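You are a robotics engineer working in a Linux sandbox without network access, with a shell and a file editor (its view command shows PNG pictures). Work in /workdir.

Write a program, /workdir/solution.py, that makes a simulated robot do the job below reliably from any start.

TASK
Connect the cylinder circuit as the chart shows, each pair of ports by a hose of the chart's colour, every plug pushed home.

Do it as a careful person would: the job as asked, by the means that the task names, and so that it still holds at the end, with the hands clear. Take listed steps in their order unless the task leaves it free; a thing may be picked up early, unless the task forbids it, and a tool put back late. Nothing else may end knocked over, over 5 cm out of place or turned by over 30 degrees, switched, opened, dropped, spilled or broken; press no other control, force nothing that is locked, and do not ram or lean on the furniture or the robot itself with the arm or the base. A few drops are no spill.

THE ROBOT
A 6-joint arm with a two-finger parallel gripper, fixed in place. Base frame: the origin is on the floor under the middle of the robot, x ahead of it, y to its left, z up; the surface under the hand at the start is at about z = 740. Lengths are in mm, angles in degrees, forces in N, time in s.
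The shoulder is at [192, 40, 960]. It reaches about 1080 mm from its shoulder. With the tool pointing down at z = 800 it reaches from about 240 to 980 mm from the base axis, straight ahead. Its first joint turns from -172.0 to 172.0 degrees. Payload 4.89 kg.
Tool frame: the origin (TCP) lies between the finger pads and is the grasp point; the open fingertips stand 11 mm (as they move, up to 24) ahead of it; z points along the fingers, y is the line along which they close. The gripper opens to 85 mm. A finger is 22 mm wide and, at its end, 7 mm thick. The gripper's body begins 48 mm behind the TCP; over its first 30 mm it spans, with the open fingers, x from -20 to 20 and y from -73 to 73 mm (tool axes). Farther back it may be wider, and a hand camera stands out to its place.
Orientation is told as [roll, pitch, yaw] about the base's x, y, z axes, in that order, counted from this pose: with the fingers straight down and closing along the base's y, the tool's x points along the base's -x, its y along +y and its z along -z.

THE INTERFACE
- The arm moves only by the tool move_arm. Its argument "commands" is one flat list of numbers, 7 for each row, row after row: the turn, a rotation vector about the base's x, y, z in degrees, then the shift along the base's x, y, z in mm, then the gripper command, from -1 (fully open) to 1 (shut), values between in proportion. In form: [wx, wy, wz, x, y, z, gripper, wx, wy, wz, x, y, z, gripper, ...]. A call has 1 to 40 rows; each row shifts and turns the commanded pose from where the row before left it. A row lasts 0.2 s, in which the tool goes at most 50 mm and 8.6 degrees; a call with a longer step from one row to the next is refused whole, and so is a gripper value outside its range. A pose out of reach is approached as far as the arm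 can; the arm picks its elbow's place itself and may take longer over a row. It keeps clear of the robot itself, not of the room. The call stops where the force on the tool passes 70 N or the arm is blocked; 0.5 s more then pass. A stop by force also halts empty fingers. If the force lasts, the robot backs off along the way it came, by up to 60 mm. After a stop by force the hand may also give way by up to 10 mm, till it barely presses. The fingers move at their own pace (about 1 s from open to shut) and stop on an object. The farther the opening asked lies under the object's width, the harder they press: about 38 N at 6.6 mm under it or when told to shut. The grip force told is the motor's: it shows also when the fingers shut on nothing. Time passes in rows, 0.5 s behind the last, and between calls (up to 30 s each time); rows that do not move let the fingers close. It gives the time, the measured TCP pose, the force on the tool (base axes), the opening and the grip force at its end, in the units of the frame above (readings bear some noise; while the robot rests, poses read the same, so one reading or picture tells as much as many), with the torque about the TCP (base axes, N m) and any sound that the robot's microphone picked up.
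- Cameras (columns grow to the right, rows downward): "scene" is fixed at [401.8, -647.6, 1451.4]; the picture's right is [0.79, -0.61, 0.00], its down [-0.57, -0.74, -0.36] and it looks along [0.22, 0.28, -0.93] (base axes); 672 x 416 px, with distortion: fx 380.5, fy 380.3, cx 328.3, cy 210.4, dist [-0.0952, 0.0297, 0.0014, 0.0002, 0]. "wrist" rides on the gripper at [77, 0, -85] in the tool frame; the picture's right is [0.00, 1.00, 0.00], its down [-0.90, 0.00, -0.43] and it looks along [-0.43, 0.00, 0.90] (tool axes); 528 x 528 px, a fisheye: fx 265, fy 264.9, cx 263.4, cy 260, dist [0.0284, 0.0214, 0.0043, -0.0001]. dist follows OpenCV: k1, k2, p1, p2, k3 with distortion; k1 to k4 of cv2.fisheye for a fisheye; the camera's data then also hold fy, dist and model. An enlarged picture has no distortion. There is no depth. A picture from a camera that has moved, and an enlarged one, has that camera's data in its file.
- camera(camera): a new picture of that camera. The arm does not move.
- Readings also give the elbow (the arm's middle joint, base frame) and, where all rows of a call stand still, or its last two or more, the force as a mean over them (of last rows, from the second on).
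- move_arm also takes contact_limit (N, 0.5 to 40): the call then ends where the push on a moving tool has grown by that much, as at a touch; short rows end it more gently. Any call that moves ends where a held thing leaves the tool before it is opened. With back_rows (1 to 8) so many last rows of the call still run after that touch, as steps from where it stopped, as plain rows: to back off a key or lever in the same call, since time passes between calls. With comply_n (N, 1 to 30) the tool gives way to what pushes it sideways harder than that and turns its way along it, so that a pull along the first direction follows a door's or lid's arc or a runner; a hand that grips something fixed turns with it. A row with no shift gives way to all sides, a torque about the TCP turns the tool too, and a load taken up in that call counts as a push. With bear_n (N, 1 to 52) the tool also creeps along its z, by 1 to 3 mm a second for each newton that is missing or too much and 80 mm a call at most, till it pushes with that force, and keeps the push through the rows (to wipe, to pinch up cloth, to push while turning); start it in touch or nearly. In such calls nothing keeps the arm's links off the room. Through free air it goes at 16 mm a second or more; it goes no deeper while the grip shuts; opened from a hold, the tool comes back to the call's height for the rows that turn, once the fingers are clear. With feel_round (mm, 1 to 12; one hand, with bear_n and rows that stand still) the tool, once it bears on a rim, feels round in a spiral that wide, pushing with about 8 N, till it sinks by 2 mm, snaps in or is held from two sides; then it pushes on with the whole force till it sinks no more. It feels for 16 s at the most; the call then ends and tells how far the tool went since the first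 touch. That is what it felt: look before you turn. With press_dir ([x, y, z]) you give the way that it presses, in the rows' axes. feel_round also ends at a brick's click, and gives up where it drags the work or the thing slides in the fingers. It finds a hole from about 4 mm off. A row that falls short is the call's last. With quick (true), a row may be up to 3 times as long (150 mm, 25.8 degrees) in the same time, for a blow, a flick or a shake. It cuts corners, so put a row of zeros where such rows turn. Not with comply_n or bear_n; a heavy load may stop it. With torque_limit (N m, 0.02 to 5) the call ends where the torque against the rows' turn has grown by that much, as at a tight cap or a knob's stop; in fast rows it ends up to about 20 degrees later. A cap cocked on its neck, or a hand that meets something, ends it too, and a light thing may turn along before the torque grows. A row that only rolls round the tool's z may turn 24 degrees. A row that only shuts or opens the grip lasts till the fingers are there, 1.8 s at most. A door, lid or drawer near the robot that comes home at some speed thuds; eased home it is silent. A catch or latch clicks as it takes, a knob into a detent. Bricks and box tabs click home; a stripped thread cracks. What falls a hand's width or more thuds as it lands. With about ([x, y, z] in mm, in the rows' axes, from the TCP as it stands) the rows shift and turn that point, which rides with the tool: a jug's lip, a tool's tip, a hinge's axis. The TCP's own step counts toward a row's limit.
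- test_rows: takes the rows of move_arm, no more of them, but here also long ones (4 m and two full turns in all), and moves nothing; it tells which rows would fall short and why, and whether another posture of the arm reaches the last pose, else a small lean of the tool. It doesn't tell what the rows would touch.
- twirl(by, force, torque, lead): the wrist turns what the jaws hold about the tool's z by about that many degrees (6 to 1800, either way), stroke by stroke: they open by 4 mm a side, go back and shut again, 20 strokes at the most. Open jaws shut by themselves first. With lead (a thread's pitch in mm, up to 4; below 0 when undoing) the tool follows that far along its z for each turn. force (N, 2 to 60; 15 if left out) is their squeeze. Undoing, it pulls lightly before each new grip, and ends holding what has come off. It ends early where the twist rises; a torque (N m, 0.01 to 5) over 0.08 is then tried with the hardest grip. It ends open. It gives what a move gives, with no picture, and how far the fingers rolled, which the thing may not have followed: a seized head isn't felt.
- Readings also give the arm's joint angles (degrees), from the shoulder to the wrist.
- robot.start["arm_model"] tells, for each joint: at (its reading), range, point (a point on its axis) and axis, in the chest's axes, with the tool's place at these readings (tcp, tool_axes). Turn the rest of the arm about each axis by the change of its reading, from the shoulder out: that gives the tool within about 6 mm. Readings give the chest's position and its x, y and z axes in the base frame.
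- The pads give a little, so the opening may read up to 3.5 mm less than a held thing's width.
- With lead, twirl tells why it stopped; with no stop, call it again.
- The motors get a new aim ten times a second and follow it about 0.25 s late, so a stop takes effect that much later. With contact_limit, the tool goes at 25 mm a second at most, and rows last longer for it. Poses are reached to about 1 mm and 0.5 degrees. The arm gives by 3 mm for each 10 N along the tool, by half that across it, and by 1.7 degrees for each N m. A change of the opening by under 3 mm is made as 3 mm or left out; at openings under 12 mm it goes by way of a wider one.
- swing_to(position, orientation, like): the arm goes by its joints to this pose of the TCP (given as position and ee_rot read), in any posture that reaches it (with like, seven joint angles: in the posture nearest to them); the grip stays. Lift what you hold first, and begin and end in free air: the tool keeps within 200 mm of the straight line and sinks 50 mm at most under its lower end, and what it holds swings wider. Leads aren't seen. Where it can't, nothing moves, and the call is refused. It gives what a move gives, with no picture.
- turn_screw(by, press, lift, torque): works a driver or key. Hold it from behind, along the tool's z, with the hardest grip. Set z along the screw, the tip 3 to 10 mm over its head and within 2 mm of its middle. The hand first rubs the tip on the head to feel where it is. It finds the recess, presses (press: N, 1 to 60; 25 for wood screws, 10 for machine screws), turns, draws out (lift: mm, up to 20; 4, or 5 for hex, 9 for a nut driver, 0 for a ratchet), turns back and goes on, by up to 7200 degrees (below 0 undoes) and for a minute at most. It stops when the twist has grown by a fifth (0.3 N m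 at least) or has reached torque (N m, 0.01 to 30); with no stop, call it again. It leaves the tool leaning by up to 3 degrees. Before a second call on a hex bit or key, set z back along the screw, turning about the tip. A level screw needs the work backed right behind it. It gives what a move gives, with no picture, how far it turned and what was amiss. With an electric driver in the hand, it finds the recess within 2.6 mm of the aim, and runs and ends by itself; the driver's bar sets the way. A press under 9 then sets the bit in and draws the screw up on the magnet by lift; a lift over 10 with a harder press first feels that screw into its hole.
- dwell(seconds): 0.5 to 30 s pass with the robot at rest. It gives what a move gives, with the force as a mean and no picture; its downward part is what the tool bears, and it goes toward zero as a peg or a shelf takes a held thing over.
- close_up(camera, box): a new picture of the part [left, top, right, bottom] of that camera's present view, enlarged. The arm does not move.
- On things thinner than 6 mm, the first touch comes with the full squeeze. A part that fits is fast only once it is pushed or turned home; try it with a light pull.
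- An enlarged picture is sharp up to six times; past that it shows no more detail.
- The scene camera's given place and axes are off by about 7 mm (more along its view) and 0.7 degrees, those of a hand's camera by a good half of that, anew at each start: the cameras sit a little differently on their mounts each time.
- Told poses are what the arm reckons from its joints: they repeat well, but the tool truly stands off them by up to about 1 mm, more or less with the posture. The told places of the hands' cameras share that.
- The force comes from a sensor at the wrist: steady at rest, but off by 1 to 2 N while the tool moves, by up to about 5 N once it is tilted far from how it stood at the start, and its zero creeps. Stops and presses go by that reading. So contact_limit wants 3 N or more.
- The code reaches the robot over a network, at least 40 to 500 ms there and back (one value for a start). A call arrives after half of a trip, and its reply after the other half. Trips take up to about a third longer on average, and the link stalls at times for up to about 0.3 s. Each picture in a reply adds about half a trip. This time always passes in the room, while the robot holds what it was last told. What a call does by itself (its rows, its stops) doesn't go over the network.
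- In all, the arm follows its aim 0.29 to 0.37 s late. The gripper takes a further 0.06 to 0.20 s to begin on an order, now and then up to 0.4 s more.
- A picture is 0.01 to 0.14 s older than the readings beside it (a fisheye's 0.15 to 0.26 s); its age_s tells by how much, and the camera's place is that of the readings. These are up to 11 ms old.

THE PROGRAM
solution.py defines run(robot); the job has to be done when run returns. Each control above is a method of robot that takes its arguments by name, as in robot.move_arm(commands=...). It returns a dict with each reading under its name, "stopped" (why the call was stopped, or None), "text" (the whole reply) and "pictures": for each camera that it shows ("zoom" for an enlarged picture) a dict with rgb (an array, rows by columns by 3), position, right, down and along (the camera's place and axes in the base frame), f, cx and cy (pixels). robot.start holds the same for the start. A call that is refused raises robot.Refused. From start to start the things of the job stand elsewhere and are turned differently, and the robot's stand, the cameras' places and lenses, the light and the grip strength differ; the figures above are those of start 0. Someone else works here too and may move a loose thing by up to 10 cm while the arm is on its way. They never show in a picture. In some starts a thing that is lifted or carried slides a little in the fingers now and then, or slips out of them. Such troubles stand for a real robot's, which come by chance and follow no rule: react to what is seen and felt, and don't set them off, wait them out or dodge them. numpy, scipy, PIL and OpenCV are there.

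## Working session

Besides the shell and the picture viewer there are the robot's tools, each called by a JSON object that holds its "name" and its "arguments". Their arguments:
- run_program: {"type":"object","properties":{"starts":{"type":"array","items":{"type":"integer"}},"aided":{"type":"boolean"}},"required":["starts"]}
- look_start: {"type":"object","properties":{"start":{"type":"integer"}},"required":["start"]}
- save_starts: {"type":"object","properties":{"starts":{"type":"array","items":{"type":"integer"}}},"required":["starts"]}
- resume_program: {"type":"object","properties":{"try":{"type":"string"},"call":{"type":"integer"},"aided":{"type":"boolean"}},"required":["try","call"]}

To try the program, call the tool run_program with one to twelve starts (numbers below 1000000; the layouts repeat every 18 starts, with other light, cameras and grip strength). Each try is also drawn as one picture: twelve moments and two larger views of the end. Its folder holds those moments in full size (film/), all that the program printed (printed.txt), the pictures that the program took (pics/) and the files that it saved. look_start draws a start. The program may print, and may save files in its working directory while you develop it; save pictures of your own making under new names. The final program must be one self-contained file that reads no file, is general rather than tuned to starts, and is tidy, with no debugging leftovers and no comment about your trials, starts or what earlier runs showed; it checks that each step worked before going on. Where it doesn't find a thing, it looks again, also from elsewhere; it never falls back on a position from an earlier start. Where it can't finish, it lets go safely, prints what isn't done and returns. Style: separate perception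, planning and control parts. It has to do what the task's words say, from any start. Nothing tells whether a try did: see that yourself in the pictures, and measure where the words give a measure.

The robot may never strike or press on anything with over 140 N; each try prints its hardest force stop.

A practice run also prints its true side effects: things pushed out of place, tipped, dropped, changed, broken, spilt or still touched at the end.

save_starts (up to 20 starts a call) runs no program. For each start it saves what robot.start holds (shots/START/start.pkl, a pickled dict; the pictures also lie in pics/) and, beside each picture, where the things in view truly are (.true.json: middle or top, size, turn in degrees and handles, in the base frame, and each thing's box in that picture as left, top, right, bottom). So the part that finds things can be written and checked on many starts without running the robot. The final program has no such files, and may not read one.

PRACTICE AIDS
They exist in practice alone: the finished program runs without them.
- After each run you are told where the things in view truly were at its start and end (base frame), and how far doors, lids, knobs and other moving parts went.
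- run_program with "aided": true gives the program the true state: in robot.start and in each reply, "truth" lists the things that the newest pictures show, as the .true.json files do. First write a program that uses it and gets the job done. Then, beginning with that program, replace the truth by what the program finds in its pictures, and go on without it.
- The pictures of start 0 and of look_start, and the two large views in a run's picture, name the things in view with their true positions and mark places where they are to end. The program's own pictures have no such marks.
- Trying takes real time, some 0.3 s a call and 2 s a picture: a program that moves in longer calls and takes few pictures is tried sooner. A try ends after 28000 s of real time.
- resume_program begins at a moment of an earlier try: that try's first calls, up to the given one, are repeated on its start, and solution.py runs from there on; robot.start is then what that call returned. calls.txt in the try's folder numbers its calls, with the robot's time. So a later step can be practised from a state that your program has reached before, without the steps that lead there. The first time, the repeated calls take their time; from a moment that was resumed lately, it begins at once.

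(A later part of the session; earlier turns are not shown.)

View /workdir/dev/o.png

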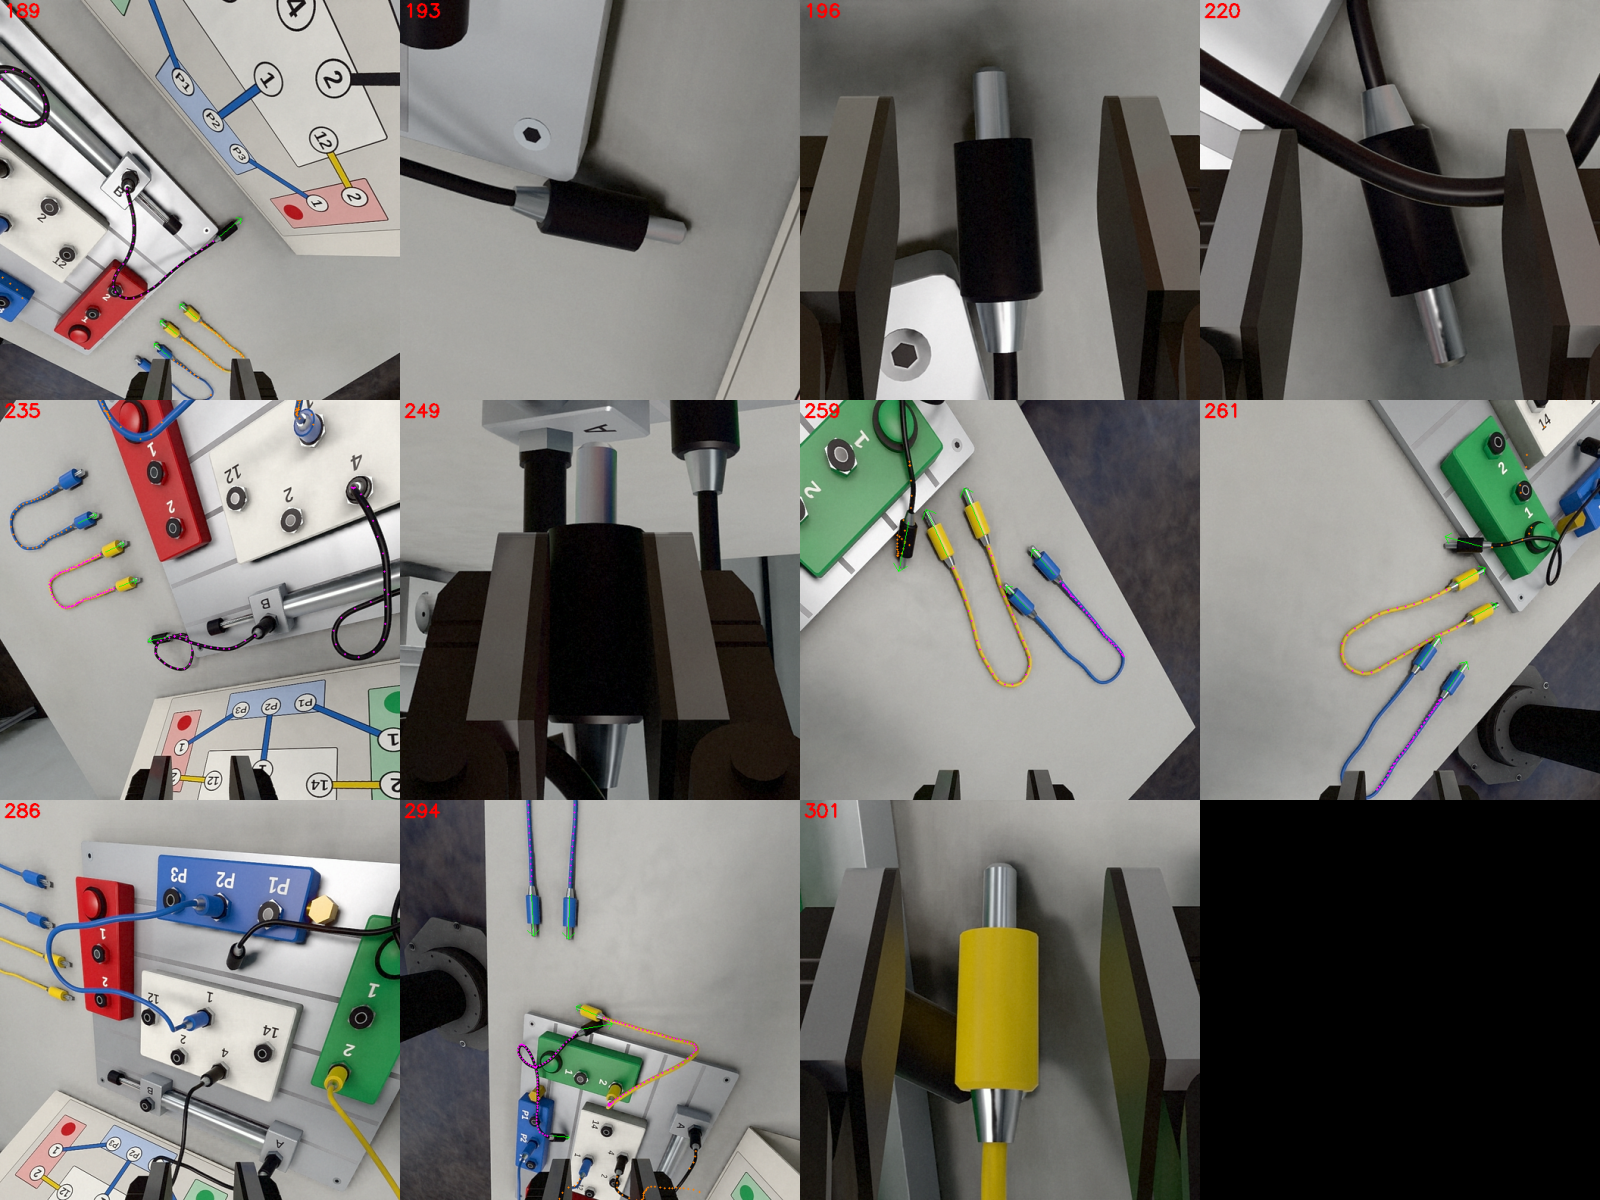

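```bash
cd /workdir; wc -l src/*.py; cat src/10_base.py src/15_world.py
```

```text
  167 src/10_base.py
   96 src/15_world.py
  195 src/20_view.py
  252 src/25_detect.py
   59 src/27_hand.py
  324 src/30_plan.py
  193 src/40_control.py
  128 src/45_eyes.py
  169 src/50_job.py
 1583 total
"""Plumb a pneumatic training board as its chart shows.

A plug lies flat and has to go in upright, so the hand takes it leaning over the
hose, pitches through a right angle and pushes it home leaning the other way.

Parts: models of kit and robot, perception, planning, control, and the job itself.
Lengths are in mm, angles in degrees, forces in N.
"""
import itertools
from dataclasses import dataclass, field

import cv2
import numpy as np
from scipy import ndimage
from scipy.optimize import least_squares, linear_sum_assignment
from scipy.spatial import cKDTree
from scipy.spatial.transform import Rotation

# =============================================================================
# Models of the kit and the robot
# =============================================================================

# Board frame: origin on the mouth of valve port 1, u from the green to the red
# valve, v towards the cylinder, w up.
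PORTS = {
    "P1": (-46, -92), "P2": (0, -92), "P3": (46, -92),
    "green 1": (-138, -35), "green 2": (-138, 13), "red 1": (138, -35), "red 2": (138, 13),
    "valve 1": (0, 0), "valve 14": (-68, 16), "valve 12": (68, 16),
    "valve 4": (-26, 50), "valve 2": (26, 50), "A": (-108, 130), "B": (68, 130),
}
BLOCKS = {  # u from, u to, v from, v to, w of the top
    "plate": (-190, 190, -133, 157, -37),
    "green": (-175, -121, -102, 33, -12), "red": (121, 175, -102, 33, -12),
    "blue": (-69, 69, -124, -77, -12), "valve": (-86, 86, -28, 67, -12),
    "rear cap": (-125, -91, 100, 144, -12), "front cap": (51, 85, 100, 144, -12),
    "barrel": (-91, 51, 111, 133, -13), "rod": (85, 127, 117, 127, -19),
    "knob": (127, 149, 112, 132, -14), "inlet": (-92, -69, -110, -90, -14),
}
BUTTONS = ((-148, -80), (148, -80))
BUTTON_RADIUS, BUTTON_TOP = 17, -2
COLLAR_RADIUS, RING_RADIUS = 10.5, 3.7
PORT_HEIGHT = 48.2            # port mouths over the table
TABLE_GUESS = 740.0

# A plug is placed by the middle of its coloured body; its axis points to the tip.
BODY_RADIUS, BODY_HALF = 7.0, 13.0
TIP_RADIUS, TIP_END, CONE_END = 3.0, 26.0, 21.0
HOSE_RADIUS, HOSE_LENGTH = 2.0, 305.0
SEATED = 13.0                 # a plug that is home: its centre over the port's mouth
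COLOURS = ("blue", "yellow", "black")

UP = np.array([0.0, 0.0, 1.0])
TOOL_DOWN = np.diag([-1.0, 1.0, -1.0])
CAMERA_AT = np.array([77.0, 0.0, -85.0])
FULL_GAP = 85.0


def unit(v):
    v = np.asarray(v, float)
    return v / np.maximum(np.linalg.norm(v, axis=-1, keepdims=True), 1e-9)


def wrap(angle):
    return (angle + 180.0) % 360.0 - 180.0


def heading(v):
    return np.degrees(np.arctan2(v[..., 1], v[..., 0]))


def level(angle):
    """Horizontal unit vector(s) of a heading."""
    a = np.radians(angle)
    return np.stack([np.cos(a), np.sin(a), np.zeros_like(a)], -1)


def turn(axis, angle):
    return Rotation.from_rotvec(unit(axis) * angle, degrees=True).as_matrix()


def tool_rotation(angles):
    """Tool axes (columns) for [roll, pitch, yaw]; takes a stack of them as well."""
    return Rotation.from_euler("xyz", angles, degrees=True).as_matrix() @ TOOL_DOWN


def tool_angles(rot):
    return Rotation.from_matrix(rot @ TOOL_DOWN).as_euler("xyz", degrees=True)


def lattice(*axes):
    """All combinations of the given coordinates, one per row."""
    return np.stack(np.meshgrid(*axes, indexing="ij"), -1).reshape(-1, len(axes)).astype(float)


def ramp(x, low, high):
    return np.clip((x - low) / (high - low), 0.0, 1.0).astype(np.float32)


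@dataclass
class Frame:
    """A level frame: an origin and the heading of its first axis."""
    origin: np.ndarray
    yaw: float

    @property
    def axes(self):
        return turn(UP, self.yaw)

    def world(self, local):
        return np.asarray(local, float) @ self.axes.T + self.origin

    def local(self, world):
        return (np.asarray(world, float) - self.origin) @ self.axes


class Board(Frame):
    @property
    def table(self):
        return self.origin[2] - PORT_HEIGHT

    def port(self, name):
        return self.world((*PORTS[name], 0))


class Kinematics:
    """Closed-form joint angles of the six-joint arm in its elbow-up, wrist-up posture."""

    def __init__(self, start):
        model = start["arm_model"]
        point, axis = np.array(model["point"], float), np.array(model["axis"], float)
        side = axis[1]

        def in_plane(v):
            return np.linalg.norm(v - (v @ side) * side)

        self.base = np.array(start["chest position"], float) + point[0]
        self.upper, self.fore = in_plane(point[3] - point[1]), in_plane(point[4] - point[3])
        self.offset = (point[5] - point[0]) @ side
        self.link = abs((point[6] - point[5]) @ axis[5])
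        self.tool = (np.array(model["tcp"]) - point[5]) @ axis[6]
        self.limits = np.array(model["range"], float)[[0, 1, 3, 4, 5, 6]]

    def solve(self, pos, rot):
        """Joint angles, whether they are usable, and points on the links, for stacks of poses."""
        z = rot[..., 2]
        wrist = pos - self.tool * z - self.base
        reach = np.maximum(np.hypot(wrist[..., 0], wrist[..., 1]), 1e-6)
        q1 = heading(wrist) - np.degrees(np.arcsin(np.clip(self.offset / reach, -1, 1)))
        out, side = level(q1), level(q1 + 90)
        pitch = np.arctan2(-np.sum(z * out, -1), -z[..., 2])
        link = np.cos(pitch)[..., None] * out - np.sin(pitch)[..., None] * UP
        joint4 = wrist - self.link * link
        a, b = np.sum(joint4 * out, -1), joint4[..., 2]
        cos3 = (a * a + b * b - self.upper ** 2 - self.fore ** 2) / (2 * self.upper * self.fore)
        q3 = np.arccos(np.clip(cos3, -1, 1))
        q2 = np.arctan2(a, b) - np.arctan2(self.fore * np.sin(q3), self.upper + self.fore * np.cos(q3))
        q5 = np.arccos(np.clip(np.sum(z * side, -1), -1, 1))
        q6 = np.arctan2(np.sum(rot[..., 0] * np.cross(link, z), -1), -np.sum(rot[..., 0] * link, -1))
        q = np.stack([wrap(q1)] + [np.degrees(x) for x in (q2, q3, q2 + q3 - pitch, q5, q6)], -1)
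        margin = np.array([5, 3, 12, 5, 5, 3])
        ok = np.all((q > self.limits[:, 0] + margin) & (q < self.limits[:, 1] - margin), -1)
        ok &= (reach > self.offset + 110) & (q[..., 4] > 18) & (q[..., 4] < 162)
        forearm = joint4 - self.offset * side
        elbow = self.upper * (np.sin(q2)[..., None] * out + np.cos(q2)[..., None] * UP)
        links = np.stack([wrist, wrist - 45 * z, joint4, forearm, 0.7 * forearm + 0.3 * elbow], -2)
        return q, ok, links + self.base


CHART_HALF_WIDTH, CHART_SLOPE, CHART_TILT = 212.0, 306.0, 60.0
CHART_SCALE, CHART_ORIGIN = 0.9, 130.3    # of the drawn board; valve port 1 from the card's foot


class Chart(Frame):
    """The tent card; its origin is the middle of its front foot."""

    def drawn(self, u, v):
        """Where the card shows a place of the board."""
        rise = CHART_ORIGIN + CHART_SCALE * v
        tilt = np.radians(CHART_TILT)
        return self.world((CHART_SCALE * u, rise * np.cos(tilt), rise * np.sin(tilt)))


@dataclass(eq=False)
class Plug:
    colour: str
    centre: np.ndarray
    axis: np.ndarray
    score: float = 1.0
    port: str = None                  # where it is seated
    partner: "Plug" = field(default=None, repr=False)
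    hose: np.ndarray = field(default=None, repr=False)   # points from its rear onwards

    def at(self, along):
        return self.centre + np.multiply.outer(along, self.axis)


class Terrain:
    """Heights of everything rigid: table, board, chart and seated plugs."""
    STEP, U0, V0 = 2.0, -760.0, -300.0
    WALL, TABLE_HALF = 470.0, 560.0

    def __init__(self, board, front_edge, chart=None):
        self.board, self.front_edge, self.chart = board, front_edge, chart
        self.seated = {}              # port -> colour
        self.maps = {}

    def seat(self, port, colour):
        if colour is None:
            self.seated.pop(port, None)
        else:
            self.seated[port] = colour
        self.maps = {}

    def seated_plug(self, port):
        return Plug(self.seated[port], self.board.port(port) + SEATED * UP, -UP, port=port)

    def build(self, margin):
        u, v = np.meshgrid(np.arange(self.U0, -self.U0, self.STEP), np.arange(self.V0, 600, self.STEP),
                           indexing="ij")
        w = np.full(u.shape, -PORT_HEIGHT, np.float32)
        for u0, u1, v0, v1, top in BLOCKS.values():
            inside = (u > u0 - margin) & (u < u1 + margin) & (v > v0 - margin) & (v < v1 + margin)
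            w[inside] = np.maximum(w[inside], top)
        discs = [(at, BUTTON_RADIUS, BUTTON_TOP + 3) for at in BUTTONS]
        discs += [(at, COLLAR_RADIUS, 0) for at in PORTS.values()]
        discs += [(PORTS[port], BODY_RADIUS, SEATED + CONE_END + 3) for port in self.seated]
        for (cu, cv), radius, top in discs:
            inside = np.hypot(u - cu, v - cv) < radius + margin
            w[inside] = np.maximum(w[inside], top)
        if self.chart is not None:
            card = self.chart.local(self.board.world(np.stack([u, v, 0 * u], -1)))
            tilt, keep = np.radians(CHART_TILT), margin + 10
            slope = np.minimum((card[..., 1] + keep) * np.tan(tilt), CHART_SLOPE * np.sin(tilt) + keep)
            beside = np.abs(card[..., 0]) > CHART_HALF_WIDTH + keep
            w = np.maximum(w, np.where(beside, 0, slope) - PORT_HEIGHT)
        w[v > self.WALL] = 2000
        return (w + self.board.origin[2]).astype(np.float32)

    def height(self, points, margin=0.0):
        """The top of what stands at the points' places, widened by a margin."""
        if margin not in self.maps:
            self.maps[margin] = self.build(margin)
        grid, local = self.maps[margin], self.board.local(points)
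        i = np.clip(np.rint((local[..., 0] - self.U0) / self.STEP).astype(int), 0, grid.shape[0] - 1)
        j = np.clip(np.rint((local[..., 1] - self.V0) / self.STEP).astype(int), 0, grid.shape[1] - 1)
        return grid[i, j]

    def from_edge(self, points):
        """Distance from the table's front edge, positive on the table."""
        local = self.board.local(points)
        return local[..., 1] - self.front_edge[0] - self.front_edge[1] * local[..., 0]


def hand_boxes(gap):
    """The hand as boxes in the tool frame: x from, x to, y from, y to, z from, z to."""
    g = gap / 2
    tip = 24 - 13 * (gap / FULL_GAP) ** 2.5
    finger = [(-11, 11, g, g + 7.5, tip - 38, tip), (-11, 11, g + 7, g + 14, tip - 40, tip - 6),
              (-19, 19, g + 3, min(g + 34, 70), -48, tip - 37), (-20, 20, g + 20, min(g + 56, 73), -72, -38)]
    mirrored = [(x0, x1, -y1, -y0, z0, z1) for x0, x1, y0, y1, z0, z1 in finger]
    body = [(-20, 20, -42, 42, -98, -48), (-55, -32, -17, 17, -118, -79), (37, 70, -6, 6, -123, -99)]
    return np.array(finger + mirrored + body, float)
```

```bash
cd /workdir; cat src/30_plan.py
```

```text
# =============================================================================
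# Planning
# =============================================================================

LOOK = unit([-0.17, 0.0, 1.0])    # the camera's ray that the fingers leave free, in the tool frame
PAD_HALF, PAD_END = 11.0, 24.0
APPROACH, HOVER, RETREAT = 35.0, 50.0, 45.0
RELEASE_GAP = 24.0
TETHER = 265.0                    # how far a plug may go from the other end of its hose


def hold_rotation(axis, side, lean):
    """Tool axes with the fingers at `lean` to a plug's axis and the hand on the given side of it."""
    c, s = np.cos(np.radians(lean))[..., None], np.sin(np.radians(lean))[..., None]
    x, z = s * axis + c * side, c * axis - s * side
    return np.stack([x, np.cross(z, x), z], -1)


@dataclass
class Hold:
    """How a plug sits between the pads: its centre in the tool frame and its angle to the fingers."""
    centre: np.ndarray
    lean: float
    backwards: bool = False       # the camera is on the hose's side

    @classmethod
    def planned(cls, lean, depth, backwards=False):
        """The pads' lowest corner `depth` under the plug's axis, and their edge clear of a port's collar."""
        acute = np.radians(min(lean, 180 - lean, 89))
        if lean <= 55:
            along = min(-1.0, SEATED - 3 - (depth + 7.8) * np.tan(acute))
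        else:
            behind = depth / np.tan(acute)
            along = (behind - min(depth * np.tan(acute), 2 * PAD_HALF / np.sin(acute) - behind)) / 2
        sign = 1 if lean <= 90 else -1
        hold = cls(np.array([-sign * PAD_HALF, 0, PAD_END]), lean, backwards)
        hold.centre += depth * hold.side - sign * along * hold.forward
        return hold

    @property
    def forward(self):
        return np.array([np.sin(np.radians(self.lean)), 0, np.cos(np.radians(self.lean))])

    @property
    def side(self):
        return np.cross((0, 1, 0), self.forward)

    @property
    def axis(self):
        return -self.forward if self.backwards else self.forward

    @property
    def tip(self):
        return self.centre + TIP_END * self.axis

    @property
    def pushable(self):
        """Whether the plug can go home before the pads meet the port's collar."""
        corner, lean = np.array([-PAD_HALF, 0, PAD_END]) - self.centre, np.radians(self.lean)
        edge = corner @ self.axis + min((7.8 - corner @ self.side) * np.tan(lean), 2 * PAD_HALF * np.sin(lean))
        return not self.backwards and 20 < self.lean < 60 and edge < SEATED

    def pose(self, centre, axis, side):
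        """The tool pose(s) that put the held plug at a place."""
        rot = hold_rotation(-axis if self.backwards else axis, side, np.asarray(self.lean))
        return centre - rot @ self.centre, rot


@dataclass
class Grasp:
    cost: float
    hold: Hold
    pos: np.ndarray
    rot: np.ndarray
    gap: float

    @property
    def above(self):
        return self.pos + APPROACH * self.rot @ self.hold.side


class Hand:
    """The hand's shape at one opening, as points on its outside and as boxes."""

    def __init__(self, gap):
        boxes = hand_boxes(gap)
        fine = [0, 1, 4, 5]
        camera = (63, 101, -16, 16, -114, -79)
        drum = np.concatenate([level(np.arange(0, 360, 20.0)) * 40 + z * UP for z in range(-97, -200, -17)])
        self.fingers = np.concatenate([self.edges(box, 4) for box in boxes[fine]])
        self.body = np.concatenate([drum] + [self.edges(box, 12) for box in (*np.delete(boxes, fine, 0), camera)])
        self.boxes = np.vstack([boxes, camera, (-38, 38, -38, 38, -200, -97)])

    @staticmethod
    def edges(box, step):
        limits = np.reshape(box, (3, 2))
        points = lattice(*(np.linspace(low, high, int((high - low) / step) + 2) for low, high in limits))
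        return points[np.isclose(points[..., None], limits).any(2).sum(1) >= 2]


def place(points, pos, rot):
    """Tool-frame points in the base frame, for a stack of poses."""
    return points @ np.swapaxes(rot, -1, -2) + pos[..., None, :]


def clutter_of(plugs, but=None):
    """Hoses and loose plugs as rows of x, y, z, radius. The hose right behind plug `but` is left out."""
    rows = [np.zeros((0, 4))]
    for plug in plugs:
        if plug.hose is not None and len(plug.hose):
            hose = plug.hose
            if but is not None and but in (plug, plug.partner):
                hose = hose[np.linalg.norm(hose - but.centre, axis=1) > 45]
            rows.append(np.c_[hose, np.full(len(hose), HOSE_RADIUS)])
        if plug is not but and plug.port is None:
            rows.append(np.c_[plug.at(np.arange(-15, 21, 2.5)), np.full(15, BODY_RADIUS)])
    rows = np.concatenate(rows)
    return rows[np.unique(np.rint(rows / (4, 4, 4, 1)), axis=0, return_index=True)[1]]


class Planner:
    def __init__(self, kinematics, terrain):
        self.kinematics, self.terrain = kinematics, terrain
        self.hands = {}
        self.rng = np.random.default_rng(1)

    def hand(self, gap):
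        gap = round(gap)
        if gap not in self.hands:
            self.hands[gap] = Hand(gap)
        return self.hands[gap]

    def room(self, pos, rot, gap):
        """By how much the hand and the wrist clear the rigid things; negative if out of reach."""
        _, ok, links = self.kinematics.solve(pos, rot)
        hand, room = self.hand(gap), np.full(len(pos), -np.inf)
        if ok.any():
            parts = ((place(hand.fingers, pos[ok], rot[ok]), 1.5, 0), (place(hand.body, pos[ok], rot[ok]), 7, 5),
                     (links[ok], 55, 62))
            room[ok] = np.min([(points[..., 2] - self.terrain.height(points, margin)).min(1) - keep
                               for points, margin, keep in parts], 0)
        return room

    def snags(self, pos, rot, gap, clutter):
        """How many points of the clutter lie in the hand: in the fingers, and in the rest of it."""
        boxes, counts = self.hand(gap).boxes, np.zeros((len(pos), 2))
        for i, (p, r) in enumerate(zip(pos, rot)):
            near = clutter[np.linalg.norm(clutter[:, :3] - p, axis=1) < 200]
            local, radius = ((near[:, :3] - p) @ r)[:, None], near[:, 3:, None] + 1.5
            inside = np.all((local > boxes[:, ::2] - radius) & (local < boxes[:, 1::2] + radius), 2)
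            counts[i] = inside[:, [0, 1, 4, 5]].any(1).sum(), inside.any(1).sum()
        return counts - counts[:, :1] * (0, 1)

    def viewpoints(self, target, wishes, distance, now, facing=None):
        """Tool poses that see a target from well-spread directions near the wished rays (and hand yaw)."""
        tilt, bearing, yaw, near = lattice(np.arange(0, 56, 11), np.arange(0, 360, 20), np.arange(0, 360, 30),
                                           (1.0, 0.8, 0.65)).T
        rays = level(bearing) * np.sin(np.radians(tilt))[:, None] - np.outer(np.cos(np.radians(tilt)), UP)
        rot = tool_rotation(np.outer(yaw, UP))
        axes = np.cross(rot @ LOOK, rays)
        angles = np.arccos(np.clip(np.sum(rot @ LOOK * rays, 1, keepdims=True), -1, 1))
        rot = Rotation.from_rotvec(unit(axes) * angles).as_matrix() @ rot
        pos = target - rays * (distance * near)[:, None] - rot @ CAMERA_AT
        joints, ok, _ = self.kinematics.solve(pos, rot)
        sight = target - rays[:, None] * np.arange(14, 200, 4.0)[:, None]
        ok &= pos[:, 2] > self.terrain.board.table + 190
        hidden = np.any(sight[..., 2] < self.terrain.height(sight, 3), 1)
        cost = np.where(ok, 6 * (1 - near) + 6 * hidden, np.inf)
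        if facing is not None:
            cost += np.abs(wrap(yaw - facing)) / 15
        last, poses = self.kinematics.solve(*now)[0], []
        for wish in wishes:
            total = cost + np.degrees(np.arccos(np.clip(rays @ unit(wish), -1, 1))) / 8
            total += np.abs(joints - last).sum(1) / 150 + np.abs(joints[:, 5]) / 200
            order = np.argsort(total)[:60]
            order = order[np.isfinite(total[order]) & (self.room(pos[order], rot[order], FULL_GAP) > 15)]
            if len(order):
                poses.append((pos[order[0]], rot[order[0]]))
                last = joints[order[0]]
                cost = cost + 8 * ramp(rays @ rays[order[0]], np.cos(np.radians(30)), np.cos(np.radians(15)))
        return poses

    def grasps(self, plug, holds, clutter):
        """The best way to take a plug in each of the holds that allows one."""
        top = unit(UP - plug.axis * plug.axis[2] + (1e-3, 0, 0))
        top = unit(top - plug.axis * (top @ plug.axis))
        rolls = np.array([0, 7, 14, 25, 40, 60, 80, 100, 125, 150, 175])
        roll, skew = lattice(np.r_[rolls, -rolls[1:]], (0, -8, 8, -16, 16)).T
        sides = np.outer(np.cos(np.radians(roll)), top) + np.outer(np.sin(np.radians(roll)), np.cross(plug.axis, top))
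        axes = (np.outer(np.cos(np.radians(skew)), plug.axis)
                + np.sin(np.radians(skew))[:, None] * np.cross(sides, plug.axis))
        found = []
        for hold, extra in holds:
            pos, rot = hold.pose(plug.centre, axes, sides)
            options = []
            for gap, price in ((27, 0.0), (21, 1.5)):
                room = np.minimum(self.room(pos, rot, gap), self.room(pos + APPROACH * sides, rot, gap))
                fit = np.flatnonzero((room > -0.5) & (np.abs(skew) < 2 * (gap - 18)))
                snags = sum(self.snags(pos[fit] + lift * sides[fit], rot[fit], gap, clutter) for lift in (0, 15))
                snags[:, 0] += self.snags(pos[fit], rot[fit], 16, clutter)[:, 0]
                cost = (extra + price + np.abs(skew[fit]) / 4 + 3 * (top[2] - sides[fit, 2])
                        + np.abs(roll[fit]) / 15 * top[2] ** 2 + snags @ (0.5, 0.06))
                options += [Grasp(c, hold, pos[i], rot[i], gap) for c, i in zip(cost, fit)]
            found += sorted(options, key=lambda grasp: grasp.cost)[:2]
        return sorted(found, key=lambda grasp: grasp.cost)

    def insertions(self, hold, port, tether, clutter):
        """Tool poses with the held plug home in a port, as (cost, position, axes), cheapest first."""
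        mouth = self.terrain.board.port(port)
        sides = level(np.arange(0, 360, 10.0))
        pos, rot = hold.pose(mouth + SEATED * UP, -UP, sides)
        stations = (pos + 2 * UP, pos + HOVER * UP, pos - RETREAT * rot[..., 2])
        room = np.min([self.room(p, rot, RELEASE_GAP) for p in stations], 0)
        joints = self.kinematics.solve(pos, rot)[0]
        wrapped = np.degrees(np.arccos(np.clip(-sides @ unit((tether - mouth) * (1, 1, 0)), -1, 1)))
        snags = sum(self.snags(p, rot, RELEASE_GAP, clutter) for p in stations[:2])
        cost = 2 * (wrapped / 100) ** 3 + snags @ (0.2, 0.15) + 2 * ramp(np.abs(joints[:, 5]), 150, 170)
        return [(cost[i], pos[i], rot[i]) for i in np.argsort(cost) if room[i] > -1]

    def transfer(self, plug, port, tether, clutter, daring=0.0):
        """The best grasp from which the plug can go straight into the port, or None."""
        holds = [(Hold.planned(lean, depth), abs(lean - 38) / 10 + (6 - depth) * 1.2)
                 for lean in (30, 35, 40, 45, 50) for depth in (6.0, 4.5)]
        ends = {id(hold): self.insertions(hold, port, tether, clutter)[:4] for hold, _ in holds}
        options = [(grasp.cost + cost + daring * self.rng.random(), grasp, pos, rot)
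                   for grasp in self.grasps(plug, holds, clutter) for cost, pos, rot in ends[id(grasp.hold)]]
        for _, grasp, pos, rot in sorted(options, key=lambda option: option[0])[:12]:
            if self.carry((grasp.above, grasp.rot), (pos + HOVER * UP, rot), grasp.hold, tether, clutter):
                return grasp
        return None

    def resting_places(self, hold, plug, tether, clutter):
        """Tool poses that lay the held plug where a leaning grasp can take it, as (cost, position, axes)."""
        board = self.terrain.board
        u, v, bearing = lattice(np.arange(-380, 381, 20), np.arange(-160, 200, 20), np.arange(0, 360, 20)).T
        centres, axes = board.world(np.stack([u, v, 0 * u + BODY_RADIUS + 1.5 - PORT_HEIGHT], 1)), level(bearing)
        away = np.linalg.norm(centres - tether, axis=1)
        ok = (self.terrain.height(centres, 40) < board.table + 1) & (self.terrain.from_edge(centres) > 70)
        ok &= (away < TETHER - 15) & (away > 50)
        centres, axes, bearing = centres[ok], axes[ok], bearing[ok]
        pos, rot = hold.pose(centres, axes, UP)
        cost = np.linalg.norm(centres - plug.centre, axis=1) / 60 + 1 - axes @ plug.axis
        cost += 1 - np.sum(axes * unit(centres - tether), 1)
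        if len(clutter):
            cost += 5 * ramp(cKDTree(clutter[:, :3]).query(centres)[0], 45, 15)
        regrasp = Hold.planned(45, 6.0)
        for swing, shift in ((0, 0), (-25, 20), (25, 20), (-50, 0), (50, 0)):
            outward = unit((centres - self.kinematics.base) * (1, 1, 0))
            ok = self.kinematics.solve(*regrasp.pose(centres + shift * outward, level(bearing + swing), UP))[1]
            cost += np.where(ok, 0, 30 if swing == 0 else 100 / abs(swing))
        cost[~self.kinematics.solve(pos, rot)[1]] = np.inf
        order = np.argsort(cost)[:150]
        pos, rot, cost = pos[order], rot[order], cost[order]
        room = np.minimum(self.room(pos, rot, RELEASE_GAP), self.room(pos + APPROACH * UP, rot, RELEASE_GAP))
        return [(cost[i], pos[i], rot[i]) for i in np.flatnonzero(room > 0)]

    def relocation(self, plug, tether, clutter, daring=0.0):
        """The best grasp for only laying the plug somewhere handier, or None."""
        holds = [(Hold.planned(lean, depth, backwards), abs(lean - 80) / 40 + (6 - depth) * 0.8)
                 for lean in range(30, 131, 20) for depth in (6.0, 4.0) for backwards in (False, True)]
        options = []
        for grasp in self.grasps(plug, holds, clutter)[:16]:
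            options += [(grasp.cost + cost + daring * self.rng.random(), grasp, pos, rot)
                        for cost, pos, rot in self.resting_places(grasp.hold, plug, tether, clutter)[:2]]
        for _, grasp, pos, rot in sorted(options, key=lambda option: option[0])[:12]:
            if self.carry((grasp.above, grasp.rot), (pos + APPROACH * UP, rot), grasp.hold, tether, clutter):
                return grasp
        return None

    def paths(self, start, goal, about, heights, step, spin):
        """Paths that take the tool's point `about` up, across and down, as positions and axes."""
        (p0, r0), (p1, r1) = start, goal
        p0, p1 = p0 + r0 @ about, p1 + r1 @ about
        a0, a1 = tool_angles(r0), tool_angles(r1)
        change = wrap(a1 - a0)
        joints = self.kinematics.solve(np.array([start[0], goal[0]]), np.array([r0, r1]))[0]
        expected = np.diff(joints[:, 0] - joints[:, 5])[0]
        change[2] += 360 * np.rint((expected - change[2]) / 360)
        for pull, height in itertools.product((0, 70, -70, 140, 220), heights):
            ends = []
            for p, r in ((p0, r0), (p1, r1)):
                column = p + np.outer(np.linspace(0, max(height - p[2], 0), 12), UP)
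                ok = self.kinematics.solve(column + 8 * UP - r @ about, np.tile(r, (12, 1, 1)))[1]
                ends.append(column[max(np.cumprod(ok).sum() - 1, 0)])
            via = (ends[0] + ends[1]) / 2
            via = via + max(height - via[2], 0) * UP - pull * unit((via - self.kinematics.base) * (1, 1, 0))
            corners = np.array([p0, ends[0], via, ends[1], p1])
            shares = np.array([0, 0, 0.5, 1, 1])
            effort = np.maximum(np.linalg.norm(np.diff(corners, axis=0), axis=1) / step,
                                np.diff(shares) * np.linalg.norm(change) / spin)
            knots = np.r_[0, np.cumsum(np.ceil(effort))] + np.arange(5) * 1e-6
            ticks = np.arange(1, max(knots[-1], 1.5))
            rot = tool_rotation(a0 + np.outer(np.interp(ticks, knots, shares), change))
            yield np.stack([np.interp(ticks, knots, c) for c in corners.T], 1) - rot @ about, rot

    def passable(self, pos, rot, gap):
        joints, ok, _ = self.kinematics.solve(pos, rot)
        return ok.all() and np.all(np.abs(np.diff(joints, axis=0)) < 35) and self.room(pos, rot, gap).min() > 0

    def travel(self, start, goal, gap):
        """A path for the empty hand over the hoses, or None."""
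        heights = self.terrain.board.table + np.array([200, 270, 350, 150])
        return next((path for path in self.paths(start, goal, np.zeros(3), heights, 42, 7.5)
                     if self.passable(*path, gap)), None)

    def carry(self, start, goal, hold, tether, clutter):
        """A path for a held plug that neither pulls on its hose nor ploughs through others, or None."""
        heights = self.terrain.board.table + np.array([60, 115, 150, 185])
        best, least = None, np.inf
        for count, (pos, rot) in enumerate(self.paths(start, goal, hold.centre, heights, 14, 5)):
            if best is not None and count % len(heights) == 0:
                break
            plug = place(hold.centre + np.outer((-CONE_END, 0, TIP_END), hold.axis), pos, rot)
            low = (plug[..., 2] - self.terrain.height(plug, 14)).min(1)
            if not self.passable(pos, rot, 14) or low.min() < min(12, low[0] - 1, low[-1] - 1):
                continue
            reach = np.linalg.norm(plug[:, 0] - tether, axis=1)
            cost = max(reach.max() - max(TETHER - 25, reach[0], reach[-1]), 0) / 4 + len(pos) / 30
            cost += (self.snags(pos[::2], rot[::2], 14, clutter) @ (0.1, 0.05)).sum()
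            if cost < least:
                best, least = (pos, rot), cost
        return best
```

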